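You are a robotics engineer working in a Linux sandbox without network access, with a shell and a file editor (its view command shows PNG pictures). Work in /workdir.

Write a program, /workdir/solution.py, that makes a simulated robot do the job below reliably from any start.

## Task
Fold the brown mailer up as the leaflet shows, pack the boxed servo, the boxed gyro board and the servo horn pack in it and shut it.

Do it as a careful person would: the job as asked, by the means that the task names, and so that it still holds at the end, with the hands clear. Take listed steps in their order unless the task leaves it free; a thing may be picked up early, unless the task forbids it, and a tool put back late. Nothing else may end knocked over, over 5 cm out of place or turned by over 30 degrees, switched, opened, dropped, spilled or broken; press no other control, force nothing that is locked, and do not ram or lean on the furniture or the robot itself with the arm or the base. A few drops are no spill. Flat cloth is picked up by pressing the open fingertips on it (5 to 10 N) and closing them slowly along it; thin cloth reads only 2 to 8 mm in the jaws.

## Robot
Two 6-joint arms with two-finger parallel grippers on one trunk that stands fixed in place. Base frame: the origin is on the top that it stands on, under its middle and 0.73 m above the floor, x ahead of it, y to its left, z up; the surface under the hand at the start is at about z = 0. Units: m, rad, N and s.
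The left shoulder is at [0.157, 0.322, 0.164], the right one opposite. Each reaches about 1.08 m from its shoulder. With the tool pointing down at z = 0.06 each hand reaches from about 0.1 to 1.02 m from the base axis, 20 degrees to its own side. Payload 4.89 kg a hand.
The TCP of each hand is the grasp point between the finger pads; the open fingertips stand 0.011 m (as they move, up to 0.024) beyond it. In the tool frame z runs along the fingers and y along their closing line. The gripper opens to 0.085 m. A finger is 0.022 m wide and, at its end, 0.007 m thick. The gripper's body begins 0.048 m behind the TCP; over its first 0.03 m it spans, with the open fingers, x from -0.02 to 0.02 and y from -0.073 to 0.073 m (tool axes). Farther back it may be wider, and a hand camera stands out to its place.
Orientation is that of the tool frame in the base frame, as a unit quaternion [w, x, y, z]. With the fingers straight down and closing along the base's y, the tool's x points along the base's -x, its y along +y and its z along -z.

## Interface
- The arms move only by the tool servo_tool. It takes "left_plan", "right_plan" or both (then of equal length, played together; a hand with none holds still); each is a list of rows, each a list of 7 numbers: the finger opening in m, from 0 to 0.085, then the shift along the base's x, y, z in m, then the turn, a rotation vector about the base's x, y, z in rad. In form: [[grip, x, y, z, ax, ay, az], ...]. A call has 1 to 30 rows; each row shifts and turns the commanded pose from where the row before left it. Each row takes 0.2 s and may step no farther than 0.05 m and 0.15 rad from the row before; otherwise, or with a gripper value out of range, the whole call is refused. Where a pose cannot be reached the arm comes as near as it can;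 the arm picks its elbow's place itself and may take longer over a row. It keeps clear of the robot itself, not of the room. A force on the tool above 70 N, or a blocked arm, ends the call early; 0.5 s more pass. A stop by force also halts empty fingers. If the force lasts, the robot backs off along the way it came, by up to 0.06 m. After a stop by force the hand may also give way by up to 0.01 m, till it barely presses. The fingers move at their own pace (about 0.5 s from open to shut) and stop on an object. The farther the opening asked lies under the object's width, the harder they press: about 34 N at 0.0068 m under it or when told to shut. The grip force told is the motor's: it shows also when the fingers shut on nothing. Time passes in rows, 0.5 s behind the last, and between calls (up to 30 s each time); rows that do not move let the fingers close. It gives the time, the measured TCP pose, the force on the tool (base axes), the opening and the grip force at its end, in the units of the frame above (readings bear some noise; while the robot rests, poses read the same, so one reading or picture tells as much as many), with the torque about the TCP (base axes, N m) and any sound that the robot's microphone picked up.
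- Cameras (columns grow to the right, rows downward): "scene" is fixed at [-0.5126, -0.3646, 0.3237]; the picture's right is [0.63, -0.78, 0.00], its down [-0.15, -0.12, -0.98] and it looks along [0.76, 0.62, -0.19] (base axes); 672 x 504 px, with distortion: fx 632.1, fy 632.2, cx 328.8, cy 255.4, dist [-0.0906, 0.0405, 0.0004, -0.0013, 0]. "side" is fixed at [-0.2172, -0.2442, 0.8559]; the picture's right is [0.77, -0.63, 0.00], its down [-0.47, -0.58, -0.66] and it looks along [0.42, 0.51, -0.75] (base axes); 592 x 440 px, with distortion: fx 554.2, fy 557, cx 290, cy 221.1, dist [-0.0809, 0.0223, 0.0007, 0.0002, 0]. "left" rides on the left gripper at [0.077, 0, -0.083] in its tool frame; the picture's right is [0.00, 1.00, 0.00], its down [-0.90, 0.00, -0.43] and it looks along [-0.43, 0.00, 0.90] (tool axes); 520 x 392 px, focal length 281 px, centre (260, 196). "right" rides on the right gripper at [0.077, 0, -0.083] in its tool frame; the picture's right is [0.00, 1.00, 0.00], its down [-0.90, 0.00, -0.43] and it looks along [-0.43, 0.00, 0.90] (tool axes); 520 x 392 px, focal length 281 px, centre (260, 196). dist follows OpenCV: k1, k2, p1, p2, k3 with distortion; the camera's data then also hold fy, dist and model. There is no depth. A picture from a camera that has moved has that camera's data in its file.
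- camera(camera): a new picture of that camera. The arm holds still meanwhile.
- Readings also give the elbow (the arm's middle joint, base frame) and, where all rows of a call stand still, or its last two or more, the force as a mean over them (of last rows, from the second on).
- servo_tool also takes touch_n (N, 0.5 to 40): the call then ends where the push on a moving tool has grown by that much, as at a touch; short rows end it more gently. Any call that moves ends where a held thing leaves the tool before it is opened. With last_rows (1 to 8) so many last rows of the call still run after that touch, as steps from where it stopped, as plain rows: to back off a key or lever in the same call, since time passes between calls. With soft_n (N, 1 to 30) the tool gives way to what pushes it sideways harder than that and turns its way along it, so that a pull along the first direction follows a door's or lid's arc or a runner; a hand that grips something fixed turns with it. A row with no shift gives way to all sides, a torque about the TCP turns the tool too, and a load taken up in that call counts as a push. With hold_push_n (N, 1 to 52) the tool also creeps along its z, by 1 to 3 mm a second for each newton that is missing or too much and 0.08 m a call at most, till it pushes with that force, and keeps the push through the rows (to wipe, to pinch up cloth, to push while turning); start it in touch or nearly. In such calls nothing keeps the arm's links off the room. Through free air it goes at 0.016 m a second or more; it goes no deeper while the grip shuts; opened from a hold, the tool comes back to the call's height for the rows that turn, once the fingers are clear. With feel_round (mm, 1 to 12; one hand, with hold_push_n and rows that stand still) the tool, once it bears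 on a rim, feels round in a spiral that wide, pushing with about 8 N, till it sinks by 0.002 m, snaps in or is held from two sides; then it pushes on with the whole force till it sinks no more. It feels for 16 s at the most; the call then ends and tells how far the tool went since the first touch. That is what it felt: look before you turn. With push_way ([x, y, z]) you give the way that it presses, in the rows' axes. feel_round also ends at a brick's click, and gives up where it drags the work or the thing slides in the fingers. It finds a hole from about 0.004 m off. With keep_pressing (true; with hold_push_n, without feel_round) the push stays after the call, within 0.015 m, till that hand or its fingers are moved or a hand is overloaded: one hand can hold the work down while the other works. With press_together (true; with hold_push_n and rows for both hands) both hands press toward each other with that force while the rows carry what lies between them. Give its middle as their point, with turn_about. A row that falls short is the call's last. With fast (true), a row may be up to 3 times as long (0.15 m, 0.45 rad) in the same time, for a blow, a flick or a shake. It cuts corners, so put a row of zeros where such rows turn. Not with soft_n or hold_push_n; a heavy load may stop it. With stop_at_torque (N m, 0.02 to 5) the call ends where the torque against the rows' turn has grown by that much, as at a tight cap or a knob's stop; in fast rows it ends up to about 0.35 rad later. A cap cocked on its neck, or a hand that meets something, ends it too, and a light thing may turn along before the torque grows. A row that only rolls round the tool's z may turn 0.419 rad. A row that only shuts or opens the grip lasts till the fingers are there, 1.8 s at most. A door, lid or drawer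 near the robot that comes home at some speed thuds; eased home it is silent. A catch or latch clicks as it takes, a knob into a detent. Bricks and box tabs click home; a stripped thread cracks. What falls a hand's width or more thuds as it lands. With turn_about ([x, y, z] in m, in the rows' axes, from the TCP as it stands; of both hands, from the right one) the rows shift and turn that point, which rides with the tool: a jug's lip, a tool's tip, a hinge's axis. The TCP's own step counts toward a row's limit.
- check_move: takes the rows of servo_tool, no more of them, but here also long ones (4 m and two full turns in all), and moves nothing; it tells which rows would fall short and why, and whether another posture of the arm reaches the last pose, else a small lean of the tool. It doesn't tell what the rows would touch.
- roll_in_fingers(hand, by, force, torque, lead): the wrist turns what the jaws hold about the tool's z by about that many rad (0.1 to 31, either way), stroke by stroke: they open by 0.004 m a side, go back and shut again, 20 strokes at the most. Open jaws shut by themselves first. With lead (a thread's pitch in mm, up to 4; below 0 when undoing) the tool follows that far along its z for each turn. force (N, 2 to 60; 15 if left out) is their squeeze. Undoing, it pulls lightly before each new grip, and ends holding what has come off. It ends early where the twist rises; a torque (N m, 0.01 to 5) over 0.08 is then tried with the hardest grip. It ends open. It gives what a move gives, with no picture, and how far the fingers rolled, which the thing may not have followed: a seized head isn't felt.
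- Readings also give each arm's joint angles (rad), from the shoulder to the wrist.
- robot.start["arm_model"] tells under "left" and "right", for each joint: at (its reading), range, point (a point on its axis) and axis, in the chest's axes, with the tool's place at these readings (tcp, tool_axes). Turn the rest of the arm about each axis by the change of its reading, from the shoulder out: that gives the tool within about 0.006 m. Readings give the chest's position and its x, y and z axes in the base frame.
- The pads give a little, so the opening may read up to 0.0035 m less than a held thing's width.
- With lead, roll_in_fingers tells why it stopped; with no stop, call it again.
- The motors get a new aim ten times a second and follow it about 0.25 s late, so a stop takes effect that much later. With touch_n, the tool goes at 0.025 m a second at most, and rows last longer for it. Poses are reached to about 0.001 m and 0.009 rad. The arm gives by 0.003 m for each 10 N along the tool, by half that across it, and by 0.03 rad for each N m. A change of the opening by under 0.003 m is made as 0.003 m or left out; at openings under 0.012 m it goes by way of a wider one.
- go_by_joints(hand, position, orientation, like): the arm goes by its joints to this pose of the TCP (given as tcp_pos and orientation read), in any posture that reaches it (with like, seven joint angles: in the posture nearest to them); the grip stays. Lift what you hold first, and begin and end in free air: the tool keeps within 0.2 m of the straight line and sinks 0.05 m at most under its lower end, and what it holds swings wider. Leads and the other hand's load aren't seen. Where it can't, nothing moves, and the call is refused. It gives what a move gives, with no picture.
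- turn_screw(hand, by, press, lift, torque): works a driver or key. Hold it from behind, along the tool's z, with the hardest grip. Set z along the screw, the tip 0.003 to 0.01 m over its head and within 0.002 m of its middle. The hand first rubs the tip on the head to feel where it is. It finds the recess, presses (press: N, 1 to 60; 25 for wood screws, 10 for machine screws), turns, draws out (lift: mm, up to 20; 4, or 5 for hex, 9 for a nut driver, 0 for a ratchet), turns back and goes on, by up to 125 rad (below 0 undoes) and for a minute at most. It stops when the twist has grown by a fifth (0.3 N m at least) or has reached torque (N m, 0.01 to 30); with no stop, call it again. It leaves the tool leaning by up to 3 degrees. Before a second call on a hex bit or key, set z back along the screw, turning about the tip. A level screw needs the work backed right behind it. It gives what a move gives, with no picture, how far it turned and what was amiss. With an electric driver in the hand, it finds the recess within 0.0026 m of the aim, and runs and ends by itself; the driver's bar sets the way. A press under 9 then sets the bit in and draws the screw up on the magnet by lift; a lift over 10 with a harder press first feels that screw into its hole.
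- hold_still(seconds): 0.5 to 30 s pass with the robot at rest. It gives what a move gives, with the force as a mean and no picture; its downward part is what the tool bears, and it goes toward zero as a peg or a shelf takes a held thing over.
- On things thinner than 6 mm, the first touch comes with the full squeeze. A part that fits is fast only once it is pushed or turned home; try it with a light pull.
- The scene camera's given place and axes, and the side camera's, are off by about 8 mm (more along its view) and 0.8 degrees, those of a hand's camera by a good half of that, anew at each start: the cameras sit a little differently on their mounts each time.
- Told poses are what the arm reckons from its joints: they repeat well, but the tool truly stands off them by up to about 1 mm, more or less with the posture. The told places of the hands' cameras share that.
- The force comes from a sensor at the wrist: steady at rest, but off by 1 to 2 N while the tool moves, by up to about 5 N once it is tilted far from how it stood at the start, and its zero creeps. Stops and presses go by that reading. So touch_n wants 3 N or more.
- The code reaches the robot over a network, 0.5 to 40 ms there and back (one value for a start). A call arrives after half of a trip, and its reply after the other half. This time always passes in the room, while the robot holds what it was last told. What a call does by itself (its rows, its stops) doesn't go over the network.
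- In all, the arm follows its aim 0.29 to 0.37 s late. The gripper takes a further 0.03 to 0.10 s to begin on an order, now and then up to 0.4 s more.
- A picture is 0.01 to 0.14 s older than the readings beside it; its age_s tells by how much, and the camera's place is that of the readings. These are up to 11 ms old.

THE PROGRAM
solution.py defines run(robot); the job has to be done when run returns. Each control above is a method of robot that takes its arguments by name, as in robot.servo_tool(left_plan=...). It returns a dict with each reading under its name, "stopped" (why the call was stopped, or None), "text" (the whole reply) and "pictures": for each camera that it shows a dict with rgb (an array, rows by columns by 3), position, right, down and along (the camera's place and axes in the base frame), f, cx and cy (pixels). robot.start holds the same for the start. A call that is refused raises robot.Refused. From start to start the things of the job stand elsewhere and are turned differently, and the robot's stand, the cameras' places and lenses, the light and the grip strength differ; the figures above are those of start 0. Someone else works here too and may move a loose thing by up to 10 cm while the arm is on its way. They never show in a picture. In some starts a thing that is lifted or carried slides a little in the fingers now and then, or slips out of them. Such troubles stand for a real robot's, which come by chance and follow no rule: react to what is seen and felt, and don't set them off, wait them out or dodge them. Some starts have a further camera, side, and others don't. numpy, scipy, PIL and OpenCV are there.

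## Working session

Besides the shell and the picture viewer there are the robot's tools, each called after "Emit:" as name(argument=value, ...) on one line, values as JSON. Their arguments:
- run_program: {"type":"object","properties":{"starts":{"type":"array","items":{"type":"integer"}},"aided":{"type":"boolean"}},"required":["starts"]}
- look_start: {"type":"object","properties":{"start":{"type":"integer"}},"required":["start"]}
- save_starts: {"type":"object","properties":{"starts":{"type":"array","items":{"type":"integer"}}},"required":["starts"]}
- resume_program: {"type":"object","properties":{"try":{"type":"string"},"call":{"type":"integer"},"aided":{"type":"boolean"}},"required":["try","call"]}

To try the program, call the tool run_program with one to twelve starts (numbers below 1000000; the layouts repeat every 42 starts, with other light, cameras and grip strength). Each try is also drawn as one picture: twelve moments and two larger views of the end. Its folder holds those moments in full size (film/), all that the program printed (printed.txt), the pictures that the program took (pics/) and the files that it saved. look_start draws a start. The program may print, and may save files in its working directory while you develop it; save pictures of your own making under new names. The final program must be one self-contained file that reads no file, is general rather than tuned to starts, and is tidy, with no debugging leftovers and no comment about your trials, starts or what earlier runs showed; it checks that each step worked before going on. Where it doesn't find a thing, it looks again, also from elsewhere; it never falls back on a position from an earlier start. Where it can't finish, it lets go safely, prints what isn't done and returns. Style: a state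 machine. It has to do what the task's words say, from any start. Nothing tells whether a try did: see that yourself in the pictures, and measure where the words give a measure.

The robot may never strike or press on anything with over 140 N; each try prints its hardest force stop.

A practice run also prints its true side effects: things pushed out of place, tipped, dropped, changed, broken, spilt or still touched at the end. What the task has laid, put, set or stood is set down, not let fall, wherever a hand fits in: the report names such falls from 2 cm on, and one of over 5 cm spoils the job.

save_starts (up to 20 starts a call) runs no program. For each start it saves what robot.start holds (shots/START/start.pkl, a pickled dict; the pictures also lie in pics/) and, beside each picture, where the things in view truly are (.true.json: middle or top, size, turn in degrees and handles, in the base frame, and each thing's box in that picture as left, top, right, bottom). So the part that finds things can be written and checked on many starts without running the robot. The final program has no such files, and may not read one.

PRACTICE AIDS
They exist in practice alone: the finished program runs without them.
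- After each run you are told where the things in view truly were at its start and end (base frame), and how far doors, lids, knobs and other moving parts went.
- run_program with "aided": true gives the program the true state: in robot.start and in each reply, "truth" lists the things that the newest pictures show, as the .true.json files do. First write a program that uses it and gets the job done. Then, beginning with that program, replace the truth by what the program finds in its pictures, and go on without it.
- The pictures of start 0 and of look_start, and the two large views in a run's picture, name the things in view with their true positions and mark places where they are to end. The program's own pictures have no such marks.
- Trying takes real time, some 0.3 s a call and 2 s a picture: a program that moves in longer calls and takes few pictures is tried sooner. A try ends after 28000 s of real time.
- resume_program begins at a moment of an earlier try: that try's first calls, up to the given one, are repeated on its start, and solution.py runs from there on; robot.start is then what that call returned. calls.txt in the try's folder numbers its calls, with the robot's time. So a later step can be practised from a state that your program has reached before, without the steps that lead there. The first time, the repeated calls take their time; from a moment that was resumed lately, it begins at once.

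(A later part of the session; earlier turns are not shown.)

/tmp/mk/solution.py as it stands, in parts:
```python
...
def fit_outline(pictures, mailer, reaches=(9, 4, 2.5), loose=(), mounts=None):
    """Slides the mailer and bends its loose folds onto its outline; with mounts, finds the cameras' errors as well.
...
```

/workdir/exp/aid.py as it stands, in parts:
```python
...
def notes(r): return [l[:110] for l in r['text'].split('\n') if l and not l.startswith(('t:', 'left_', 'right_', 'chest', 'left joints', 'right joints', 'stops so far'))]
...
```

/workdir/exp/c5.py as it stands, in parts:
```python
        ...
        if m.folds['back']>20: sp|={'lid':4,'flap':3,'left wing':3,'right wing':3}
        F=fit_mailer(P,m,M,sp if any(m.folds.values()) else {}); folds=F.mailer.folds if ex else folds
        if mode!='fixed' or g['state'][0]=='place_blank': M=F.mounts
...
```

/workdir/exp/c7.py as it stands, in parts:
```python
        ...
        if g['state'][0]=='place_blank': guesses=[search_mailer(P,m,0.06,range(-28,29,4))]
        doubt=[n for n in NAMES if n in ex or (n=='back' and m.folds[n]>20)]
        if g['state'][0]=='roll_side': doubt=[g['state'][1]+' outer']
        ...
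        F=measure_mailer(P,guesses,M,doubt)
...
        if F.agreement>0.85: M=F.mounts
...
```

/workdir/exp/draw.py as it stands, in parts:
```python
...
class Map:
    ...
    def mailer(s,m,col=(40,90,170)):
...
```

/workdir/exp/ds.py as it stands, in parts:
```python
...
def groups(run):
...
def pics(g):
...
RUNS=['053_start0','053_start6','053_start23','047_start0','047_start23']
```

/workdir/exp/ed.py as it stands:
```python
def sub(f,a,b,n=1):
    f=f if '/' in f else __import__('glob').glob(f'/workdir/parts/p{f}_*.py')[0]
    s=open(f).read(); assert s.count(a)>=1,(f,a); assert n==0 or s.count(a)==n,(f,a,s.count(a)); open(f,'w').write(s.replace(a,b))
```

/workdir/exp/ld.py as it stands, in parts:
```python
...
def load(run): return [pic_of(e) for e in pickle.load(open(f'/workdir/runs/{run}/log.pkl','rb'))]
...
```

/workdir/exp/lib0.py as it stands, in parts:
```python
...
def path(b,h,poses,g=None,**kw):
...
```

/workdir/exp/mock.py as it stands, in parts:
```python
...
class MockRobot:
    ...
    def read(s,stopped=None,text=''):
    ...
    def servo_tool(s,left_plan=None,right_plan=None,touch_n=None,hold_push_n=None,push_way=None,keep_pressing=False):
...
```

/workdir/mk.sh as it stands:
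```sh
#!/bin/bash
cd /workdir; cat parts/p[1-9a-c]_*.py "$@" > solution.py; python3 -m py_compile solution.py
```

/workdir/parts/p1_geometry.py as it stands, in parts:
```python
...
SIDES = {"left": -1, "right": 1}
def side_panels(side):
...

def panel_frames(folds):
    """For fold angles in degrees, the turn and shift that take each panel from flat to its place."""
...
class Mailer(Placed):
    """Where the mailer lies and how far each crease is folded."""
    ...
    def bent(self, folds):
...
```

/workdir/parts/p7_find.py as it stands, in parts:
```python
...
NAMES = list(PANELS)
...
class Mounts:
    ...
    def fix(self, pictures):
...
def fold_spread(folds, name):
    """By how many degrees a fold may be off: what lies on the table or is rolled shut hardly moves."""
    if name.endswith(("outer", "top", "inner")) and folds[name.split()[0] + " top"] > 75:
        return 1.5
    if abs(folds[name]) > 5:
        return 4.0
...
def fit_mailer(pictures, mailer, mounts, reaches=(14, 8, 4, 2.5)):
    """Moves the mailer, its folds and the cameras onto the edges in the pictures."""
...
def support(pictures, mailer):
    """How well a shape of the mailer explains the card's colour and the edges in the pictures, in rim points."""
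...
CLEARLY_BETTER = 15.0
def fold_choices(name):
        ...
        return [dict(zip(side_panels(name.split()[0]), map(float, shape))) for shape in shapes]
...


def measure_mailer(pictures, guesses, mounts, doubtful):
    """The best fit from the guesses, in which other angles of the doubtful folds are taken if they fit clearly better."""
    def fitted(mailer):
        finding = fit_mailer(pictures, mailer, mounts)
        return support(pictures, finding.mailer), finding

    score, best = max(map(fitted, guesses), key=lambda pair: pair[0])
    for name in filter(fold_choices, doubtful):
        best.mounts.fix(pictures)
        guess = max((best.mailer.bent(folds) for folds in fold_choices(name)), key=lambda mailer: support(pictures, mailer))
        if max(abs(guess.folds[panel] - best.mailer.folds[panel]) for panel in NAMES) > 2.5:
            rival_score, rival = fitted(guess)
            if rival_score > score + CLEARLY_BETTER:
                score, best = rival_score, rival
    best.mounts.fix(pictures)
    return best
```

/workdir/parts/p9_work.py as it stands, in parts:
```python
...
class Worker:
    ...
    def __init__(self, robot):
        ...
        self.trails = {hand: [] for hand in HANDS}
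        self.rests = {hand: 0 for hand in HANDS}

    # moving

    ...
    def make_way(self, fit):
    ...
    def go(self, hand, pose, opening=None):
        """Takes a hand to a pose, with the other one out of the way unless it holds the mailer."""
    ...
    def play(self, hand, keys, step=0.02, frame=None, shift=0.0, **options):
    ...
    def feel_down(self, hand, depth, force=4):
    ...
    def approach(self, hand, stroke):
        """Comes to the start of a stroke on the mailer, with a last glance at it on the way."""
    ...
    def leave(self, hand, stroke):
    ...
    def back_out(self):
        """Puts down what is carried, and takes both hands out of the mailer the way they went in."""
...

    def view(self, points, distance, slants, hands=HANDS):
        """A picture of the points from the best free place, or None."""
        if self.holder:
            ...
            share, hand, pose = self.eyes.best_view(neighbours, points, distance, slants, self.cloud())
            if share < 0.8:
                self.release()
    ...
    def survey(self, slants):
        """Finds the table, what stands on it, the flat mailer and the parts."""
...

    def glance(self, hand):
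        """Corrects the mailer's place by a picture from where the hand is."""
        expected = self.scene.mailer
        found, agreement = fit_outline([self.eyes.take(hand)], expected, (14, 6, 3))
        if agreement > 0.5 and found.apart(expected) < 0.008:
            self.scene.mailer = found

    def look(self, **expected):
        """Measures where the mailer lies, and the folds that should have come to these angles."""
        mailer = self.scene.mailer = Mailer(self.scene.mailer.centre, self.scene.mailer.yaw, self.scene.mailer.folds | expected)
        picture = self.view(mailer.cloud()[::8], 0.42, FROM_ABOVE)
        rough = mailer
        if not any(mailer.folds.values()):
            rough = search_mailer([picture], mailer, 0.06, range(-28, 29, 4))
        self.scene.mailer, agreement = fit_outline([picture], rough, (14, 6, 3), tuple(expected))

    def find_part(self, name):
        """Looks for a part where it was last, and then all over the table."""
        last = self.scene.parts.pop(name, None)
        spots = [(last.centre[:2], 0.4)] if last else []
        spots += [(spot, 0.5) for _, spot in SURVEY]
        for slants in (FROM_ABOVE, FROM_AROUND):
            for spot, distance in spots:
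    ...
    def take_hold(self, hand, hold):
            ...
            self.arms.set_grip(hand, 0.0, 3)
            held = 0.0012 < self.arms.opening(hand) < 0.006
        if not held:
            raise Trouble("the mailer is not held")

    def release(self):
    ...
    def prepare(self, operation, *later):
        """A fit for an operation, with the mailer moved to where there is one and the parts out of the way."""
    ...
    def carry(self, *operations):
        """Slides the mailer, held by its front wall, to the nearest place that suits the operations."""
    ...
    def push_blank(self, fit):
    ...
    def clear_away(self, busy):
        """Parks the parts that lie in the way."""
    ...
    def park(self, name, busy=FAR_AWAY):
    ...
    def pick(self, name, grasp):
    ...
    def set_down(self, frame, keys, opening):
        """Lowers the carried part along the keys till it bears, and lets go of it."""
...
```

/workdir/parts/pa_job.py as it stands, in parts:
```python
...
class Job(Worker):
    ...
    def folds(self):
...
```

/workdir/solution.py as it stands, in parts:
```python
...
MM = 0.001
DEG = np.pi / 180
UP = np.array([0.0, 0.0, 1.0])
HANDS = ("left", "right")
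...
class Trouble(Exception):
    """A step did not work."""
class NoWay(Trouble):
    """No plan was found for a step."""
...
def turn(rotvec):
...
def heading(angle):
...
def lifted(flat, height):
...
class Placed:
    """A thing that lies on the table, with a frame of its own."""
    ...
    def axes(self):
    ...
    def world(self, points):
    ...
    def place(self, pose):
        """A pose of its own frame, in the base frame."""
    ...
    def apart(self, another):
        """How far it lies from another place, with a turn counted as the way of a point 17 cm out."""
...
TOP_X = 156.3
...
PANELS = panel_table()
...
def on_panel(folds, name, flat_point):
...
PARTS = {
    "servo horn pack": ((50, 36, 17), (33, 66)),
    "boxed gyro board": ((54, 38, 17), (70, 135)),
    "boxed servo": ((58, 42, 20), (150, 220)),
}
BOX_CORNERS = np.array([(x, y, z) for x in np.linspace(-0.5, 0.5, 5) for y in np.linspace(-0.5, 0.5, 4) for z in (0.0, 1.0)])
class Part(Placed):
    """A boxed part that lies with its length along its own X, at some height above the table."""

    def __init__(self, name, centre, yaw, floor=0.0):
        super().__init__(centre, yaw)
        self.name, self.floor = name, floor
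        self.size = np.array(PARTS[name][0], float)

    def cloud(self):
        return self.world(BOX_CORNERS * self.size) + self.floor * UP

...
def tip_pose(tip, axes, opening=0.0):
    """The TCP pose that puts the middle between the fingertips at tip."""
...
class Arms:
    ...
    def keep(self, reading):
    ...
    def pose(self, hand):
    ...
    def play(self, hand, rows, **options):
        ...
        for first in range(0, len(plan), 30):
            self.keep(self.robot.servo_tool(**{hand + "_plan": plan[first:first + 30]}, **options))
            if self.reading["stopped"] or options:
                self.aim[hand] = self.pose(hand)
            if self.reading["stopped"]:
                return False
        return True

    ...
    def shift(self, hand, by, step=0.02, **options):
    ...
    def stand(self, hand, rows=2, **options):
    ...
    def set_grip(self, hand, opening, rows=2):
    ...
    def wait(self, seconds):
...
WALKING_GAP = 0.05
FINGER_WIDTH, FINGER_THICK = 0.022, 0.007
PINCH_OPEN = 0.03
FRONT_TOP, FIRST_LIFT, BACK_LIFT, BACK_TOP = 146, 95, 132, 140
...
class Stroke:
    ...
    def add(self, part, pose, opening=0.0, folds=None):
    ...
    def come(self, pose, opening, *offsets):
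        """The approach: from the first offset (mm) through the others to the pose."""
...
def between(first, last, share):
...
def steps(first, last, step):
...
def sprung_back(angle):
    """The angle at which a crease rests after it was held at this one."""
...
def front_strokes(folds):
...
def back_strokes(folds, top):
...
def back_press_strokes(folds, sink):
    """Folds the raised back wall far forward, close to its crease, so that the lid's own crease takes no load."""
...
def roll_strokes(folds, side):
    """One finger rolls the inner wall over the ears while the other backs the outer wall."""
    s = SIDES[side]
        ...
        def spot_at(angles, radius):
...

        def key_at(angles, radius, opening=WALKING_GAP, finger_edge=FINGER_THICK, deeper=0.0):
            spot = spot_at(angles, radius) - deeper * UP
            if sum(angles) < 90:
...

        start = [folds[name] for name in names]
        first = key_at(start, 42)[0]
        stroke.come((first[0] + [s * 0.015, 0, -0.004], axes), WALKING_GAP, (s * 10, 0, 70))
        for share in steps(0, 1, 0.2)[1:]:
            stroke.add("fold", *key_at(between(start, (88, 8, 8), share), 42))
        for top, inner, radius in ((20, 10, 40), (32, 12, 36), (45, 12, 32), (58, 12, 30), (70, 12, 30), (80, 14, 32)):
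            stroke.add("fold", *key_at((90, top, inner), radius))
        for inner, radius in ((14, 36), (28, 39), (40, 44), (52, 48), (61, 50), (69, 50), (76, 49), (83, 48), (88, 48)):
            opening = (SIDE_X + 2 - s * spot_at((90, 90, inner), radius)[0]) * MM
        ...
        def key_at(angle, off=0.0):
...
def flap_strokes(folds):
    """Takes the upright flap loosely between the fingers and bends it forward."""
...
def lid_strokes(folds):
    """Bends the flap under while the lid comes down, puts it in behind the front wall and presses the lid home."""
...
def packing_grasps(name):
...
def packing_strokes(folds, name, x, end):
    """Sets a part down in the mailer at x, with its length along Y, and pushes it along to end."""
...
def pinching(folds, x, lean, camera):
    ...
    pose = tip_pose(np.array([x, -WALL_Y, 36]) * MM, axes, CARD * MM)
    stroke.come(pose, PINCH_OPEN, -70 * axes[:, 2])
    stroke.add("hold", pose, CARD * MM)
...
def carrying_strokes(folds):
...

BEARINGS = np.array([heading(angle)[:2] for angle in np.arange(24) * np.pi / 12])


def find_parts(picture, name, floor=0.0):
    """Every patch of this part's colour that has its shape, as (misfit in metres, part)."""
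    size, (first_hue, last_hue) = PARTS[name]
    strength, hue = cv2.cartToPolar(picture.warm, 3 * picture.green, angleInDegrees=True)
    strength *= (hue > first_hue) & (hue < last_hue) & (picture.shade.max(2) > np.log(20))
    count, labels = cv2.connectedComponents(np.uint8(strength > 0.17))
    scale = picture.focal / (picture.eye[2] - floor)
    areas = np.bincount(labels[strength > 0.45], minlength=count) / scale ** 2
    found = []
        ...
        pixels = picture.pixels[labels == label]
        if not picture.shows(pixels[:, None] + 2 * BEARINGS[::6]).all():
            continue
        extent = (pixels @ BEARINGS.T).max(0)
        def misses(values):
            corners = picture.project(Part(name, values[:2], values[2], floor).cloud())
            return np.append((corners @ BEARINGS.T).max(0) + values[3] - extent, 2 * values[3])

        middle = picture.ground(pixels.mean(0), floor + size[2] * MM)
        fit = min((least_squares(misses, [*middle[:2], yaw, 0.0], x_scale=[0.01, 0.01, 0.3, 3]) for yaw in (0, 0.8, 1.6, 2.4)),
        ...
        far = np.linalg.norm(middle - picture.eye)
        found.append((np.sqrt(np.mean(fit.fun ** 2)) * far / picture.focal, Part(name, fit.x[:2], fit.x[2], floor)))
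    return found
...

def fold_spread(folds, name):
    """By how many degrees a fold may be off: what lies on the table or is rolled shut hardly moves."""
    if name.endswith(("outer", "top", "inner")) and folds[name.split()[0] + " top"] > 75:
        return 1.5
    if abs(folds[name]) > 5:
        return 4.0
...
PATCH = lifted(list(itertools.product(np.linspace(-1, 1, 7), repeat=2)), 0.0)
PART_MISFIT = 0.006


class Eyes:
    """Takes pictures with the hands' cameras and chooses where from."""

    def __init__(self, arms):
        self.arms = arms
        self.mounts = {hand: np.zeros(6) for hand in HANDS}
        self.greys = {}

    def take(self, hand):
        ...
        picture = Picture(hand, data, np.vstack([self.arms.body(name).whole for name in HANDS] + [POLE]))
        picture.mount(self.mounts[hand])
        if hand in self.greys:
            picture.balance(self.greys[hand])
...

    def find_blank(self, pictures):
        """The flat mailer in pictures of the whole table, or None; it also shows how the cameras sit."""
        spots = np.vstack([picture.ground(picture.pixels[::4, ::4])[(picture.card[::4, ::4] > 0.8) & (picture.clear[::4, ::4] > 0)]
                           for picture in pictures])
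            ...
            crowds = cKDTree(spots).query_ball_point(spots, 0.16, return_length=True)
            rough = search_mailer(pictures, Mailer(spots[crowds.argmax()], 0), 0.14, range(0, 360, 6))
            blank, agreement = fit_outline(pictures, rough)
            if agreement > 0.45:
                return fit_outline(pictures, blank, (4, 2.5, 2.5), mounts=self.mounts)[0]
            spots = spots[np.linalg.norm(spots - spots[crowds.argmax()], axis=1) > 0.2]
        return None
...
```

```bash
cd /workdir; python3 - <<'EOF'
import sys; sys.path.insert(0,'exp')
from ed import sub
sub('7','''    if name.endswith(("outer", "top", "inner")) and folds[name.split()[0] + " top"] > 75:
        return 1.5
''','''    if any(folds[side + " top"] > 75 and name in boxed_in(side) for side in SIDES):
        return 1.5
''')
sub('1','''def panel_frames(folds):''','''def boxed_in(side):
    """The folds that stand square once this side wall is locked."""
    return "front", "back", f"{side} front ear", f"{side} back ear", *side_panels(side)


def panel_frames(folds):''')
sub('7','''    return [] if name.endswith(("base", "top", "inner")) else [{name: angle} for angle in np.arange(-20.0, 121, 2.5 if name in ("back", "lid") else 5)]
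''','''    if name == "lid":
        return [{"lid": lid, "flap": flap} for lid in np.arange(0.0, 91, 5) for flap in (0.0, 40.0, 90.0)]
    angles = np.arange(-20.0, 121, 2.5 if name == "back" else 5)
    return [] if name.endswith(("base", "top", "inner")) else [{name: angle} for angle in angles]
''')
sub('exp/c7.py',"(n=='back' and m.folds[n]>20)","(n=='back' and m.folds[n]>20 and max(m.folds['left top'],m.folds['right top'])<75)")
EOF
./mk.sh; export OMP_NUM_THREADS=1; (python3 exp/c7.py 053_start0 fail > /tmp/a.txt 2>&1 &  python3 exp/c7.py 053_start6 fail > /tmp/b.txt 2>&1; wait);  cat /tmp/a.txt /tmp/b.txt
```

```text
6 search               12 [-0.5 -0.   0.2] 0.97 1574   1.3s
137 raise_front          3 [0.2 0.1 0. ] 0.90 640   2.3s
174 raise_back           3 [-0.8 -0.5  0.2] 0.94 623   1.7s
207 raise_back           3 [-1.2 -1.3 -0.3] 0.68 607   1.9s
239 press_back           3 [-1.1 -0.5  0.1] 0.91 568   3.4s
259 fold_ear left back   3 [-0.5 -0.6  0.1] 0.87 612   3.1s
272 fold_ear left front  3 [-0.  -0.5  0.2] 0.89 637   2.8s
302 fold_ear right back  3 [-0.5 -0.6  0.2] 0.94 581   2.2s
317 fold_ear right front 3 [-0.9 -0.9  0. ] 0.95 600   2.5s
334 lift_side right      3 [-1.8 -0.5 -0.2] 0.96 558   2.9s
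347 right_back right     3 [-1.4 -0.6  0.1] 0.87 618   1.9s
375 roll_side right      1 [-6.7  1.2  0.7] 0.89 99 RI=97(90) RT=83(90)  0.5s
405 lift_side left       3 [-0.6 -1.3 -0.5] 0.94 580   1.3s
431 roll_side left       1 [1.2 1.2 0.1] 0.99 122 LI=91(67)  0.5s
525 fold_wing right      3 [-0.8 -0.6  0.2] 0.98 531   1.1s
555 fold_wing left       3 [-0.4 -1.  -0. ] 1.00 478   1.3s
585 bend_flap            3 [-0.4 -0.9 -0.4] 0.84 438 flap=38(0)  1.0s
610 shut_lid             3 [-0.8 -0.6  0.1] 0.99 678 lid=92(87) B+L 182(178) 2.6s
6 search               12 [ 0.2 -0.   0.3] 0.98 1652   1.4s
197 raise_front          3 [0.7 0.7 0.2] 0.88 681   3.2s
234 raise_back           3 [-1.1  0.6  0.1] 0.90 634   1.7s
252 raise_back           3 [-1.3  0.6 -0.2] 0.89 559   1.9s
268 press_back           3 [-0.7  1.2  0.1] 0.90 510 RBE=-8(-0)  3.7s
296 fold_ear right back  3 [1.  0.2 0.2] 0.96 457   2.9s
312 fold_ear right front 3 [0.3 0.1 0.1] 0.95 664   2.5s
340 fold_ear left back   3 [-1.5 -0.1 -0.1] 0.90 652   2.5s
355 fold_ear left front  3 [-1.2 -0.1 -0.1] 0.89 676   2.5s
380 lift_side right      3 [-0.6  0.7  0.3] 0.96 654   3.1s
394 right_back right     3 [-1.   0.4  0.3] 0.95 575   1.8s
416 roll_side right      1 [-6.8  1.   0.5] 0.87 147 RI=94(90) RT=86(90)  0.5s
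445 lift_side left       3 [ 0.2 -0.4 -0. ] 0.91 584   1.5s
470 roll_side left       1 [-0.4  1.  -0. ] 0.99 116   0.5s
544 fold_wing right      3 [-0.1  0.2  0. ] 0.97 550   1.3s
566 fold_wing left       3 [-0.4 -1.5  0.5] 0.97 469   1.2s
597 bend_flap            3 [-0.2  0.8  0.3] 0.77 497 flap=38(5)  1.1s
614 shut_lid             3 [-0.   0.1  0.1] 0.97 664 lid=92(87) B+L 182(179) 2.4s
```

```bash
cd /workdir; python3 - <<'EOF'
import sys; sys.path.insert(0,'exp')
from ed import sub
s=open('parts/p7_find.py').read()
s=s[:s.index('def measure_mailer')]+'''def measure_mailer(pictures, guesses, mounts, doubtful):
    """Finds the mailer's place and the doubtful folds; an angle far from the guessed one must fit clearly better."""
    def fitted(guess):
        finding = fit_mailer(pictures, guess, mounts)
        return support(pictures, finding.mailer), finding

    def settled():
        return Mailer(best.mailer.centre, best.mailer.yaw, guesses[0].folds | {name: best.mailer.folds[name] for name in measured})

    score, best = max(map(fitted, guesses), key=lambda pair: pair[0])
    measured = set()
    for choices in filter(None, map(fold_choices, doubtful)):
        best.mounts.fix(pictures)
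        choice = max(choices, key=lambda folds: support(pictures, settled().bent(folds)))
        if any(abs(angle - best.mailer.folds[name]) > 2.5 for name, angle in choice.items()):
            rival_score, rival = fitted(settled().bent(choice))
            if rival_score > score + CLEARLY_BETTER:
                score, best = rival_score, rival
        measured.update(choice)
    best.mounts.fix(pictures)
    return best._replace(mailer=settled())
'''
open('parts/p7_find.py','w').write(s)
sub('exp/c7.py',"folds=m.folds|{n:F.mailer.folds[n] for n in NAMES if ex and (n in ex or n in('front','back'))}","folds=F.mailer.folds")
EOF
./mk.sh; export OMP_NUM_THREADS=1; (python3 exp/c7.py 053_start0 fail > /tmp/a.txt 2>&1 &  python3 exp/c7.py 053_start6 run > /tmp/b.txt 2>&1; wait);  cat /tmp/a.txt /tmp/b.txt
```

```text
6 search               12 [-0.5 -0.   0.2] 0.97 1574   1.4s
137 raise_front          3 [0.2 0.1 0. ] 0.90 641   2.4s
174 raise_back           3 [-0.8 -0.5  0.2] 0.94 623   1.8s
207 raise_back           3 [-1.2 -1.4 -0.3] 0.66 608   1.7s
239 press_back           3 [-1.  -0.4  0.1] 0.90 571   3.1s
259 fold_ear left back   3 [-0.5 -0.4  0.1] 0.86 610 front=90(82)  2.3s
272 fold_ear left front  3 [-0.  -0.3  0.2] 0.89 635 front=90(82) LFE=92(95)  2.4s
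302 fold_ear right back  3 [-0.5 -0.4  0.1] 0.94 582 front=90(82)  2.4s
317 fold_ear right front 3 [-0.9 -0.7 -0. ] 0.95 600 front=90(82)  2.5s
334 lift_side right      3 [-1.8 -0.1 -0.2] 0.95 563 front=90(82)  2.9s
347 right_back right     3 [-1.4 -0.5  0.1] 0.87 619 front=90(82)  2.0s
375 roll_side right      1 [-6.5  1.   0.6] 0.87 105 RI=97(90) RT=83(90)  0.5s
405 lift_side left       3 [-0.7 -1.1 -0.5] 0.95 592   1.3s
431 roll_side left       1 [ 1.4  1.3 -0. ] 0.99 123 LI=91(67)  0.5s
525 fold_wing right      3 [-0.8 -0.5  0.1] 0.97 519   1.3s
555 fold_wing left       3 [-0.3 -1.  -0. ] 0.99 471   1.2s
585 bend_flap            3 [-0.8 -0.9 -0.5] 0.97 497 flap=38(31)  1.2s
610 shut_lid             3 [-0.8 -0.7  0.1] 0.99 670 lid=92(87) B+L 182(177) 2.6s
6 search               12 [ 0.2 -0.   0.3] 0.98 1652   1.4s
197 raise_front          3 [0.8 0.6 0.2] 0.87 675   2.3s
234 raise_back           3 [-1.1  0.8  0.1] 0.90 635   1.6s
252 raise_back           3 [-1.3  0.7 -0.2] 0.89 553   1.4s
268 press_back           3 [-0.8  1.  -0. ] 0.91 515   3.1s
296 fold_ear right back  3 [1.1 0.6 0.2] 0.96 469 front=90(86) RBE=90(96)  2.7s
312 fold_ear right front 3 [0.5 0.2 0.1] 0.95 659   2.2s
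340 fold_ear left back   3 [-1.4 -0.  -0. ] 0.90 654 front=90(86) LBE=93(97)  2.5s
355 fold_ear left front  3 [-1.2 -0.1 -0.1] 0.89 681 front=90(86)  2.3s
380 lift_side right      3 [-0.5  0.8  0.3] 0.96 653 front=90(86)  2.4s
394 right_back right     3 [-0.9  0.6  0.3] 0.95 573 front=90(86)  1.9s
416 roll_side right      1 [-6.4  0.7  0.4] 0.84 147 RI=94(90) RT=86(90)  0.4s
445 lift_side left       3 [-0.1 -0.2  0. ] 0.91 585   1.3s
470 roll_side left       1 [-0.4  0.9 -0.1] 0.99 117   0.5s
544 fold_wing right      3 [-0.1  0.2  0. ] 0.97 547   1.3s
566 fold_wing left       3 [-0.4 -1.3  0.4] 0.96 477   1.2s
597 bend_flap            3 [-0.3  0.8  0.2] 0.89 562   1.2s
614 shut_lid             3 [ 0.  -0.4  0. ] 0.99 656 lid=92(88) B+L 182(178) 2.7s
```

```bash
cd /workdir; python3 - <<'EOF'
import sys; sys.path.insert(0,'exp')
from ed import sub
# ---- eyes
sub('8','''        self.mounts = {hand: np.zeros(6) for hand in HANDS}
''','''        self.mounts = Mounts()
''')
sub('8','''        picture.mount(self.mounts[hand])
''','''        self.mounts.fix([picture])
''')
sub('8','''            rough = search_mailer(pictures, Mailer(spots[crowds.argmax()], 0), 0.14, range(0, 360, 6))
            blank, agreement = fit_outline(pictures, rough)
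            if agreement > 0.45:
                return fit_outline(pictures, blank, (4, 2.5, 2.5), mounts=self.mounts)[0]
''','''            blank = self.measure(pictures, search_mailer(pictures, Mailer(spots[crowds.argmax()], 0), 0.14, range(0, 360, 6)))
            if blank:
                return blank
''')
sub('8','''    def find_blank(self, pictures):
        """The flat mailer in pictures of the whole table, or None; it also shows how the cameras sit."""
''','''    def measure(self, pictures, belief, doubtful=()):
        """The mailer as the pictures show it, or None; a good fit also tells how the cameras sit."""
        finding = measure_mailer(pictures, [belief], self.mounts, doubtful)
        if finding.agreement < GOOD_FIT:
            self.mounts.fix(pictures)
            guesses = [belief, search_mailer(pictures, belief, 0.12, range(-30, 31, 5))]
            finding = measure_mailer(pictures, guesses, self.mounts, [*doubtful, *loose_folds(belief.folds)])
        if finding.agreement > GOOD_FIT:
            self.mounts = finding.mounts
        self.mounts.fix(pictures)
        return finding.mailer if finding.agreement > FAIR_FIT else None

    def find_blank(self, pictures):
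        """The flat mailer in pictures of the whole table, or None."""
''')
sub('8','''PART_MISFIT = 0.006
''','''PART_MISFIT = 0.006
GOOD_FIT, FAIR_FIT = 0.72, 0.5


def from_aside(mailer, *bearings):
    return [(35, mailer.yaw / DEG + bearing + extra) for bearing in bearings for extra in (-20, 0, 20)]
''')
sub('7','''def fold_spread(folds, name):
    """By how many degrees a fold may be off: what lies on the table or is rolled shut hardly moves."""
    if any(folds[side + " top"] > 75 and name in boxed_in(side) for side in SIDES):
        return 1.5
''','''def fold_spread(folds, name):
    """By how many degrees a fold may be off: what lies on the table or is rolled shut hardly moves."""
    if any(is_rolled(folds, side) and name in boxed_in(side) for side in SIDES):
        return 1.5
''')
sub('1','''def panel_frames(folds):''','''def is_rolled(folds, side):
    return min(folds[name] for name in side_panels(side)) > 75


def loose_folds(folds):
    """The folds that may have changed unnoticed."""
    fixed = [name for side in SIDES if is_rolled(folds, side) for name in boxed_in(side)]
    return [name for name in PANELS if name not in fixed and any(folds.values())]


def panel_frames(folds):''')
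# ---- parts
sub('6','''def find_parts(picture, name, floor=0.0):
    """Every patch of this part's colour that has its shape, as (misfit in metres, part)."""
    size, (first_hue, last_hue) = PARTS[name]
    strength, hue = cv2.cartToPolar(picture.warm, 3 * picture.green, angleInDegrees=True)
    strength *= (hue > first_hue) & (hue < last_hue) & (picture.shade.max(2) > np.log(20))
    count, labels = cv2.connectedComponents(np.uint8(strength > 0.17))
    scale = picture.focal / (picture.eye[2] - floor)
''','''def part_colour(picture, name):
    """How strongly each pixel has this part's colour."""
    first_hue, last_hue = PARTS[name][1]
    strength, hue = cv2.cartToPolar(picture.warm, 3 * picture.green, angleInDegrees=True)
    return strength * ((hue > first_hue) & (hue < last_hue) & (picture.shade.max(2) > np.log(20)))


def lies_within(pictures, name, mailer):
    """Whether a patch of the part's colour shows on the mailer's floor."""
    spots, model, areas = mailer.world(INSIDE), Model(mailer), [0.0]
    for picture in pictures:
        pixels = picture.project(spots)
        coloured = sample(cv2.medianBlur(part_colour(picture, name), 3), pixels) > 0.25
        areas.append(9.0 * (coloured & picture.shows(pixels) & model.exposed(picture.eye, spots)).sum())
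    return max(areas) > 200


def find_parts(picture, name):
    """Every patch of this part's colour that has its shape, as (misfit in metres, part)."""
    size, strength = PARTS[name][0], part_colour(picture, name)
    count, labels = cv2.connectedComponents(np.uint8(strength > 0.17))
    scale = picture.focal / picture.eye[2]
''')
sub('6','''        if not picture.shows(pixels[:, None] + 2 * BEARINGS[::6]).all():
''','''        if picture.shows(pixels).mean() < 0.6 or pixels.min() < 2 or np.any(pixels > picture.pixels[-3, -3]):
''')
sub('6','Part(name, values[:2], values[2], floor)','Part(name, values[:2], values[2])')
sub('6','floor + size[2] * MM','size[2] * MM')
sub('6','Part(name, fit.x[:2], fit.x[2], floor)','Part(name, fit.x[:2], fit.x[2])')
sub('6','''for angle in np.arange(24) * np.pi / 12])
''','''for angle in np.arange(24) * np.pi / 12])
INSIDE = lifted(list(itertools.product(range(-81, 82, 3), range(-51, 52, 3))), 20.0)
''')
sub('1','''lies with its length along its own X, at some height above the table."""

    def __init__(self, name, centre, yaw, floor=0.0):
        super().__init__(centre, yaw)
        self.name, self.floor = name, floor
        self.size = np.array(PARTS[name][0], float)

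    def cloud(self):
        return self.world(BOX_CORNERS * self.size) + self.floor * UP''','''lies with its length along its own X."""

    def __init__(self, name, centre, yaw):
        super().__init__(centre, yaw)
        self.name = name

    def cloud(self):
        return self.world(BOX_CORNERS * PARTS[self.name][0])''')
# ---- worker
s=open('parts/p9_work.py').read()
a=s.index('    def glance(self, hand):'); b=s.index('    def find_part(self, name):')
s=s[:a]+'''    def glance(self, hand):
        """Makes sure, by a picture from where the hand is, that nobody has moved the mailer."""
        if not self.holder and not self.just_found:
            found = fit_mailer([self.eyes.take(hand)], self.scene.mailer, self.eyes.mounts, (14, 8, 4))
            if found.count > 40 and (found.agreement < 0.25 or found.mailer.apart(self.scene.mailer) > 0.008):
                raise Trouble("the mailer is not where it was")

    def look(self, expected=None, doubtful=()):
        """Measures the mailer's place and the folds that should have come to the expected angles; gives the pictures."""
        belief = self.scene.mailer = self.scene.mailer.bent(expected or {})
        views = [FROM_ABOVE, *(from_aside(belief, *bearings) for bearings in ((45, 135), (225, 315), (0,), (180,)))]
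        pictures = []
        for count, slants in enumerate(views, 1):
            pictures += filter(None, [self.view(belief.cloud()[::8], 0.42, slants, least=0.5 if pictures else 0.75)])
            if pictures and count in ((3, 5) if any(belief.folds.values()) else (1, 3)):
                mailer = self.eyes.measure(pictures, belief, doubtful or list(expected or ()))
                if mailer:
                    self.scene.mailer = mailer
                    return pictures
        raise Trouble("the mailer does not look as it should")

'''+s[b:]
open('parts/p9_work.py','w').write(s)
sub('9','''    def view(self, points, distance, slants, hands=HANDS):
        """A picture of the points from the best free place, or None."""''','''    def view(self, points, distance, slants, hands=HANDS, least=0.75):
        """A picture of the points from the best free place, or None; a hand that hides too many of them lets go."""''')
sub('9','if share < 0.8:','if share < least:')
sub('9','''        self.rests = {hand: 0 for hand in HANDS}
''','''        self.rests = {hand: 0 for hand in HANDS}
        self.just_found = False
''')
sub('9','''            held = 0.0012 < self.arms.opening(hand) < 0.006
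''','''            held = 0.0012 < self.arms.opening(hand) < 0.006
            self.scene.mailer = self.scene.mailer.bent({"front": 90.0})
''')
sub('3','''    stroke.come(pose, PINCH_OPEN, -70 * axes[:, 2])''','''    stroke.come(pose, 0.04, -70 * axes[:, 2])''')
# ---- roll retry
sub('3','''        start = [folds[name] for name in names]
        first = key_at(start, 42)[0]
        stroke.come((first[0] + [s * 0.015, 0, -0.004], axes), WALKING_GAP, (s * 10, 0, 70))
        for share in steps(0, 1, 0.2)[1:]:
            stroke.add("fold", *key_at(between(start, (88, 8, 8), share), 42))
        for top, inner, radius in ((20, 10, 40), (32, 12, 36), (45, 12, 32), (58, 12, 30), (70, 12, 30), (80, 14, 32)):
            stroke.add("fold", *key_at((90, top, inner), radius))
''','''        def backing(outer, opening, off=0.0):
            tilt, bent = turn([0, s * 18 * DEG, 0]), {**folds, names[0]: outer}
            spot = on_panel(bent, names[0], (s * (TOP_X - 10), -4, 0)) + [s * off, 0, 0]
            return tip_pose(spot * MM - tilt[:, 0] * s * opening / 2, tilt @ axes, opening), opening, bent

        start = [folds[name] for name in names]
        if start[1] > 20:
            stroke.come(*backing(start[0], 0.08, 16)[:2], (s * 10, 0, 80))
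            for outer, opening in [(outer, 0.08) for outer in steps(start[0], 89, 8)] + [(89, 0.06), (89, 0.045)]:
                stroke.add("fold", *backing(outer, opening))
        else:
            first = key_at(start, 42)[0]
            stroke.come((first[0] + [s * 0.015, 0, -0.004], axes), WALKING_GAP, (s * 10, 0, 70))
            for share in steps(0, 1, 0.2)[1:]:
                stroke.add("fold", *key_at(between(start, (88, 8, 8), share), 42))
            for top, inner, radius in ((20, 10, 40), (32, 12, 36), (45, 12, 32), (58, 12, 30), (70, 12, 30), (80, 14, 32)):
                stroke.add("fold", *key_at((90, top, inner), radius))
''')
sub('3','''opening=WALKING_GAP, finger_edge=FINGER_THICK, deeper=0.0):
            spot = spot_at(angles, radius) - deeper * UP''','''opening=WALKING_GAP, finger_edge=FINGER_THICK):
            spot = spot_at(angles, radius)''')
sub('3','''    """One finger rolls the inner wall over the ears while the other backs the outer wall."""''','''    """One finger rolls the inner wall over the ears while the other backs the outer wall, or first rights a sprung one."""''')
sub('2','''            self.keep(self.robot.servo_tool(**{hand + "_plan": plan[first:first + 30]}, **options))
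''','''            try:
                self.keep(self.robot.servo_tool(**{hand + "_plan": plan[first:first + 30]}, **options))
            except self.robot.Refused as refusal:
                self.aim[hand] = self.pose(hand)
                raise Trouble(f"a move was refused: {refusal}") from refusal
''')
EOF
cat > parts/pa_job.py <<'EOF'


# ---------------------------------------------------------------- the job

STANDING = 72.0
CREASE_TIME = 6.0
# Where each part is set down across the mailer, and where it is pushed to.
BERTHS = {"servo horn pack": (26, 51), "boxed gyro board": (-26, -50), "boxed servo": (1, 1)}
MOST_TRIES = {"place_blank": 30, "recover": 15, "pack": 8}


def ear_operation(folds, side, wall):
    strokes = back_ear_strokes if wall == "back" else front_ear_strokes
    return Operation(strokes(folds, side), front_holds(folds, side))


def side_operation(strokes, folds, side):
    return Operation(strokes(folds, side), front_holds(folds, side))


class Job(Worker):
    """A state machine: each state does one step, and what is then seen decides on the next state."""

    def __init__(self, robot):
        super().__init__(robot)
        self.packed = set()
        self.station = None
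        self.upset = self.pressed = self.righted = False
        self.tries = Counter()

    @property
    def folds(self):
        return self.scene.mailer.folds

    def next_state(self):
        """The first step that is not done, as its name and what it is about; None when all is done."""
        if self.upset:
            return "recover",
        if self.scene is None:
            return "search",
        folds = self.folds
        for name in PARTS:
            if name not in self.scene.parts and name not in self.packed:
                return "seek", name
        if folds["front"] < 55:
            return ("raise_front",) if self.blank_suits(self.scene.mailer, 0.002) else ("place_blank",)
        if not self.pressed:
            return ("raise_back",) if folds["back"] < 62 else ("press_back",)
        sides = sorted(SIDES, key=lambda side: -SIDES[side] * np.cos(self.scene.mailer.yaw))
        for side, wall in itertools.product(sides, ("back", "front")):
            if folds[f"{side} {wall} ear"] < STANDING:
                return "fold_ear", side, wall
        for side in sorted(sides, key=lambda side: folds[side + " outer"] < 25):
            if not is_rolled(folds, side):
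                if folds[side + " outer"] < 25:
                    return "lift_side", side
                return ("roll_side", side) if self.righted or folds["back"] > 87 else ("right_back", side)
        for name in BERTHS:
            if name not in self.packed:
                return "pack", name
        if folds["back"] + folds["lid"] > 172:
            return None
        for side in sides:
            if folds[side + " wing"] < STANDING:
                return "fold_wing", side
        return ("bend_flap",) if folds["flap"] < 22 else ("shut_lid",)

    def run(self):
        try:
            while state := self.next_state():
                self.step(state)
            print("The mailer is packed and shut.")
        except Trouble as trouble:
            print(f"The mailer is not finished: {trouble}. Packed so far: {', '.join(sorted(self.packed)) or 'nothing'}.")
        for action, *about in ([self.back_out], *([self.retire, hand] for hand in HANDS)):
            try:
                action(*about)
            except Trouble as trouble:
                print(f"While clearing off, {trouble}.")

    def step(self, state):
        name, *about = state
        self.tries[state] += 1
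        if self.tries[state] > MOST_TRIES.get(name, 5) or self.tries["no way", state] > 2:
            raise Trouble(f"the step '{' '.join(state)}' does not work")
        print(*state)
        try:
            getattr(self, name)(*about)
            self.upset, self.just_found = False, name == "recover"
        except Trouble as trouble:
            print(f"  {trouble}")
            self.tries["no way", state] += isinstance(trouble, NoWay)
            self.upset = True

    # states

    def recover(self):
        self.back_out()
        if self.scene:
            pictures = self.look(doubtful=loose_folds(self.folds))
            for name in PARTS:
                self.note_packed(name, pictures)

    def note_packed(self, name, pictures):
        if all(is_rolled(self.folds, side) for side in SIDES) and lies_within(pictures, name, self.scene.mailer):
            self.packed.add(name)
            self.scene.parts.pop(name, None)

    def search(self):
        self.survey(FROM_ABOVE if self.tries["search",] % 2 else FROM_AROUND)

    def seek(self, name):
        self.find_part(name)

    def front_operation(self):
        return Operation(front_strokes(self.folds), base_holds(self.folds))

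    @cached_property
    def back_stations(self):
        folds = self.folds | {"front": sprung_back(FRONT_TOP)}
        operations = [Operation(carrying_strokes(folds)), Operation(back_strokes(folds, FIRST_LIFT), side_holds(folds))]
        return list(itertools.islice(self.scene.stations(operations, Placed(BETWEEN_ARMS, self.scene.mailer.yaw), 0.03), 3))

    def blank_suits(self, blank, room=STATION_ROOM):
        """Whether the front wall can be raised there, and the mailer then be slid on by it to raise the back."""
        raised = Mailer(blank.centre, blank.yaw, {"front": sprung_back(FRONT_TOP)})
        return self.scene.fit(blank, self.front_operation(), room, room) and any(
            self.scene.plan_carry(raised, station) for station in self.back_stations)

    def place_blank(self):
        """One push of the flat blank toward a place where both arms have room to raise the front wall."""
        scene = self.scene
        stations = filter(self.blank_suits, scene.stations([self.front_operation()], scene.mailer, 0.04))
        for station in itertools.chain(filter(None, [self.station]), itertools.islice(stations, 4)):
            plan = scene.plan_pushes(station, self.blank_suits)
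            if plan:
                break
        else:
            raise NoWay("the blank cannot be pushed to a place with room for the arms")
        self.station = station
        self.clear_away(np.vstack([footprint(places[0], fit) for fit, places in plan]
                                  + [place.world(FLAT_CARD) for _, places in plan for place in places]))
        fit, places = plan[0]
        self.push_blank(fit)
        scene.mailer = places[-1]
        self.look()

    def crease(self, fit, step=0.008, seconds=CREASE_TIME):
        """Folds a panel beyond its place, keeps it there so that the crease sets, and tells where it should come back to."""
        self.play(fit.hand, fit.stroke.parts["fold"], step)
        self.arms.wait(seconds)
        self.play(fit.hand, fit.stroke.parts["back"])
        self.leave(fit.hand, fit.stroke)
        return {name: angle for name, angle in fit.stroke.parts["leave"][-1][2].items() if angle != fit.stroke.folds[name]}

    def raise_panel(self, fit, force):
        """Finds a flat panel's edge by touch, works the fingers under it and folds it up."""
        hand, stroke, mailer = fit.hand, fit.stroke, self.scene.mailer
        self.approach(hand, stroke)
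        if "walk" in stroke.parts:
            self.feel_down(hand, 0.016)
            inward = mailer.axes @ stroke.notes["inward"]
            self.arms.stand(hand, 16, hold_push_n=force, push_way=inward.tolist())
            offset = self.arms.pose(hand)[0] - mailer.place(stroke.parts["felt"][0][0])[0]
            if abs(offset @ inward) > 0.007:
                raise Trouble("the card's edge was not felt")
            self.play(hand, stroke.parts["walk"], shift=offset)
        return self.crease(fit)

    def raise_front(self):
        expected = self.raise_panel(self.prepare(self.front_operation()), 10)
        self.release()
        self.look(expected | {side + " front ear": -8.0 for side in SIDES}, ["front"])

    def raise_back(self):
        """Raises the back wall by the flap's edge; where the arms lack room to do it at once, in two goes."""
        folds = self.folds
        operation = Operation(back_strokes(folds, BACK_LIFT), side_holds(folds))
        if folds["back"] < 30 and not self.scene.fit(self.scene.mailer, operation):
            operation = Operation(back_strokes(folds, FIRST_LIFT), side_holds(folds))
        self.look({"back": self.raise_panel(self.prepare(operation), 9)["back"] - 7})

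    def press_back(self):
        again = self.tries["press_back",] > 1
        fit = self.prepare(Operation(back_press_strokes(self.folds, 24 if again else 21), side_holds(self.folds)))
        self.approach(fit.hand, fit.stroke)
        self.crease(fit, 0.006)
        self.look({"back": 90.0} | {side + " back ear": -18.0 for side in SIDES})
        self.pressed = self.folds["back"] > (78 if again else 86)

    def fold_ear(self, side, wall):
        later = [ear_operation(self.folds | {side + " back ear": 95}, side, "front")] if wall == "back" else []
        fit = self.prepare(ear_operation(self.folds, side, wall), *later)
        self.approach(fit.hand, fit.stroke)
        self.crease(fit, 0.006)
        self.look({f"{side} {wall} ear": 92.0}, ["back", f"{side} {wall} ear"])

    def lift_side(self, side):
        if self.folds[side + " top"] > 20:
            raise NoWay(f"the {side} wall has fallen back outside the ears")
        lifted_folds = self.folds | {side + " outer": 40}
        fit = self.prepare(side_operation(lift_strokes, self.folds, side), side_operation(roll_strokes, lifted_folds, side),
                           side_operation(upright_strokes, lifted_folds, side))
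        self.raise_panel(fit, 7)
        self.look(lifted_folds, [side + " outer", *(name for name in loose_folds(self.folds) if name == "back")])

    def right_back(self, side):
        righting, rolling = (side_operation(strokes, self.folds, side) for strokes in (upright_strokes, roll_strokes))
        if not self.scene.fit(self.scene.mailer, rolling, 0.002):
            self.carry(rolling, righting)
        fit = self.prepare(righting, rolling)
        self.approach(fit.hand, fit.stroke)
        self.crease(fit, 0.006, 2)
        self.righted = True
        self.look({"back": 88.0})

    def roll_side(self, side):
        """Rolls the inner wall over the ears, draws it down till its tabs click, and presses it home."""
        fit = self.prepare(side_operation(roll_strokes, self.folds, side))
        hand, stroke, arms = fit.hand, fit.stroke, self.arms
        self.approach(hand, stroke)
        clicks, self.righted = arms.clicks, False
        self.play(hand, stroke.parts["fold"], 0.008)
        self.play(hand, stroke.parts["shut"], 0.005)
        arms.set_grip(hand, 0.0, 3)
        for _ in range(3):
            arms.set_grip(hand, PINCH_OPEN, 3)
            self.play(hand, stroke.parts["leave"][:1], 0.004, shift=0.003 * UP)
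            arms.set_grip(hand, 0.007, 3)
            for _ in range(4):
                if arms.clicks < clicks + 2:
                    arms.shift(hand, -0.003 * UP, 0.001)
            if arms.clicks >= clicks + 2:
                break
        arms.set_grip(hand, PINCH_OPEN, 3)
        self.leave(hand, stroke)
        if arms.clicks > clicks:
            self.play(hand, stroke.parts["seat"], 0.01)
            arms.shift(hand, -0.016 * UP, 0.002, touch_n=4)
            arms.stand(hand, 8, hold_push_n=18, push_way=[0, 0, -1])
            arms.shift(hand, 0.05 * UP)
            self.trails[hand] = []
            self.look(dict.fromkeys(boxed_in(side), 90.0), [side + " outer", "back"])
        else:
            self.look(dict(zip(side_panels(side), (50.0, *SPRUNG_ROLL))), [side + " outer", "back"])

    def pack(self, name):
        scene = self.scene
        hands = [hand for hand in HANDS if scene.fit_grasp(scene.parts[name], packing_grasps(name), (hand,))]
        if not hands:
            self.park(name)
            return
        fit = self.prepare(Operation(packing_strokes(self.folds, name, *BERTHS[name]), hands=hands))
        grasp = scene.fit_grasp(scene.parts[name], packing_grasps(name), (fit.hand,))
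        if not grasp:
            raise Trouble(f"the {name} is out of reach")
        self.pick(name, grasp)
        hand, keys = fit.hand, fit.stroke.parts
        self.make_way(fit)
        self.go(hand, scene.mailer.place(keys["come"][0][0]))
        self.glance(hand)
        self.set_down(scene.mailer, keys["come"][:-1], keys["leave"][0][1])
        if "push" in keys:
            self.play(hand, keys["leave"][:1])
            self.play(hand, keys["push"][:1], 0.01)
            self.play(hand, keys["push"][1:], 0.008)
            self.trails[hand] = []
        else:
            self.leave(hand, fit.stroke)
        self.note_packed(name, self.look())

    def fold_wing(self, side):
        fit = self.prepare(side_operation(wing_strokes, self.folds, side))
        self.approach(fit.hand, fit.stroke)
        self.look(self.crease(fit))

    def bend_flap(self):
        holds = top_holds(self.folds)
        fit = self.prepare(Operation(flap_strokes(self.folds), holds), Operation(lid_strokes(self.folds | {"flap": 40}), holds))
        self.approach(fit.hand, fit.stroke)
        self.arms.set_grip(fit.hand, fit.stroke.parts["fold"][0][1], 3)
        self.look({"flap": self.crease(fit, seconds=3)["flap"]})

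    def shut_lid(self):
        fit = self.prepare(Operation(lid_strokes(self.folds), top_holds(self.folds)))
        hand, keys = fit.hand, fit.stroke.parts
        self.approach(hand, fit.stroke)
        self.play(hand, keys["fold"] + keys["back"], 0.006)
        self.play(hand, keys["shut"], 0.005)
        self.arms.shift(hand, -0.008 * UP, 0.002, touch_n=6)
        self.leave(hand, fit.stroke)
        self.release()
        self.look({"lid": 90.0, "flap": 90.0}, ["lid"])


def run(robot):
    Job(robot).run()
EOF
./mk.sh; cat > exp/c8.py <<'EOF'
from c5 import *
import solution as SOL
def area(pictures,name,mailer):
    spots, model, areas = mailer.world(INSIDE), Model(mailer), []
    for picture in pictures:
        pixels = picture.project(spots)
        coloured = sample(cv2.medianBlur(part_colour(picture, name), 3), pixels) > 0.25
        areas.append(int(9.0 * (coloured & picture.shows(pixels) & model.exposed(picture.eye, spots)).sum()))
    return areas
rng=np.random.default_rng(0)
for run in RUNS[:3]:
    G=groups(run); M=Mounts(pickle.load(open(f'/tmp/mounts_{run}.pkl','rb')),np.diag(np.tile(MOUNT_SPREAD/4,2)**-2.)); out=[]; det=[]
    for g in G:
        b=g['E'][0]['belief']
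        if g['tag']=='look' and g['state'][0] in('roll_side','pack','fold_wing'):
            P=pics(g); M.fix(P); m=Mailer(g['true'].centre,g['true'].yaw,b[2]); print(g['n'],g['state'],[area(P,n,m) for n in PARTS])
        if g['tag']=='glance':
            P=pics(g); m=Mailer(g['true'].centre+[0.001,0.001,0],g['true'].yaw,b[2]); F=fit_mailer(P,m,M,(14,8,4)); out.append(f"{F.count}/{F.agreement:.2f}/{F.mailer.apart(m)*1000:.0f}")
            for k in range(3):
                m2=Mailer(m.centre+rng.uniform(0.02,0.1)*heading(rng.uniform(0,7)),m.yaw+rng.uniform(-.2,.2),m.folds); F=fit_mailer(P,m2,M,(14,8,4)); det.append(F.count>40 and (F.agreement<0.25 or F.mailer.apart(m2)>0.008))
    print(*out); print('detected',np.mean(det))
EOF
OMP_NUM_THREADS=1 python3 exp/c8.py
```

```text
375 ('roll_side', 'right') [[0], [0], [0]]
431 ('roll_side', 'left') [[0], [0], [0]]
449 ('pack', 'servo horn pack') [[765], [0], [0]]
465 ('pack', 'boxed gyro board') [[1044], [1314], [0]]
476 ('pack', 'boxed servo') [[1107], [1314], [0]]
486 ('pack', 'boxed servo') [[1170], [1314], [0]]
501 ('pack', 'boxed servo') [[1053], [1305], [1494]]
525 ('fold_wing', 'right') [[999, 0, 1089], [891, 0, 1269], [1107, 0, 1665]]
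555 ('fold_wing', 'left') [[576, 0, 1710], [729, 0, 738], [1026, 0, 1341]]
98/0.82/1 173/0.54/2 49/0.62/2 60/0.93/2 98/0.99/1 47/0.78/1 147/0.93/1 104/0.95/2 61/1.00/3 142/0.94/1 34/0.57/1 44/0.73/2 140/0.86/1 148/0.89/1 34/0.55/2 123/0.89/1 183/0.98/1 67/0.94/3 86/0.83/1 164/0.96/2 16/0.27/1 64/0.94/10 100/0.88/2 166/0.96/3 25/0.35/3 71/0.94/2 102/0.99/2 6/0.10/3 87/0.99/2 30/0.40/4 124/0.99/4 164/0.99/2 167/1.00/2 175/0.99/2 12/0.18/2 96/0.88/2 133/1.00/1 19/0.32/2 71/0.99/2 170/1.00/2 16/0.27/2 170/1.00/2 103/1.00/2 177/0.98/2 131/0.98/2
detected 0.8888888888888888
416 ('roll_side', 'right') [[0], [0], [0]]
470 ('roll_side', 'left') [[0], [0], [0]]
492 ('pack', 'servo horn pack') [[1260], [0], [0]]
510 ('pack', 'boxed gyro board') [[1332], [1332], [0]]
528 ('pack', 'boxed servo') [[1215], [1350], [1188]]
544 ('fold_wing', 'right') [[1350, 0, 1134], [1116, 0, 1089], [1116, 0, 1674]]
566 ('fold_wing', 'left') [[864, 0, 684], [1134, 0, 540], [999, 0, 909]]
61/0.89/3 73/0.88/3 72/0.89/2 55/0.92/1 74/0.96/2 71/0.99/1 138/0.34/4 147/0.62/2 115/0.56/1 133/0.58/1 80/0.96/2 92/1.00/2 45/0.63/2 153/0.95/3 48/0.80/1 137/0.99/2 166/0.96/1 15/0.23/2 55/0.78/4 72/0.90/3 138/0.96/2 68/0.10/10 54/0.90/2 110/0.95/1 158/0.96/3 54/0.88/3 18/0.18/5 122/0.97/1 99/0.97/2 33/0.55/2 94/1.00/2 31/0.42/3 105/1.00/5 161/0.99/1 156/1.00/1 179/0.98/2 86/0.88/2 143/1.00/1 78/1.00/2 200/0.99/2 40/0.65/3 175/0.99/2 37/0.60/2 112/0.98/1
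detected 0.8787878787878788
347 ('roll_side', 'left') [[0], [0], [0]]
383 ('roll_side', 'left') [[0], [0], [0]]
402 ('roll_side', 'left') [[0], [0], [0]]
474 ('roll_side', 'right') [[0], [0], [0]]
98/0.97/2 104/0.99/0 45/0.72/1 145/0.94/2 49/0.80/2 146/0.96/2 144/0.87/2 16/0.13/1 60/1.00/2 80/1.00/1 157/0.92/1 83/0.33/2 49/0.78/2 94/0.90/3 157/0.87/2 107/0.21/3 61/0.95/1 27/0.32/1 90/0.96/1 100/0.97/1 70/0.51/1 65/0.42/1 98/0.16/7 79/0.24/3 36/0.48/3 101/0.98/2 69/0.55/1
detected 0.8641975308641975
```

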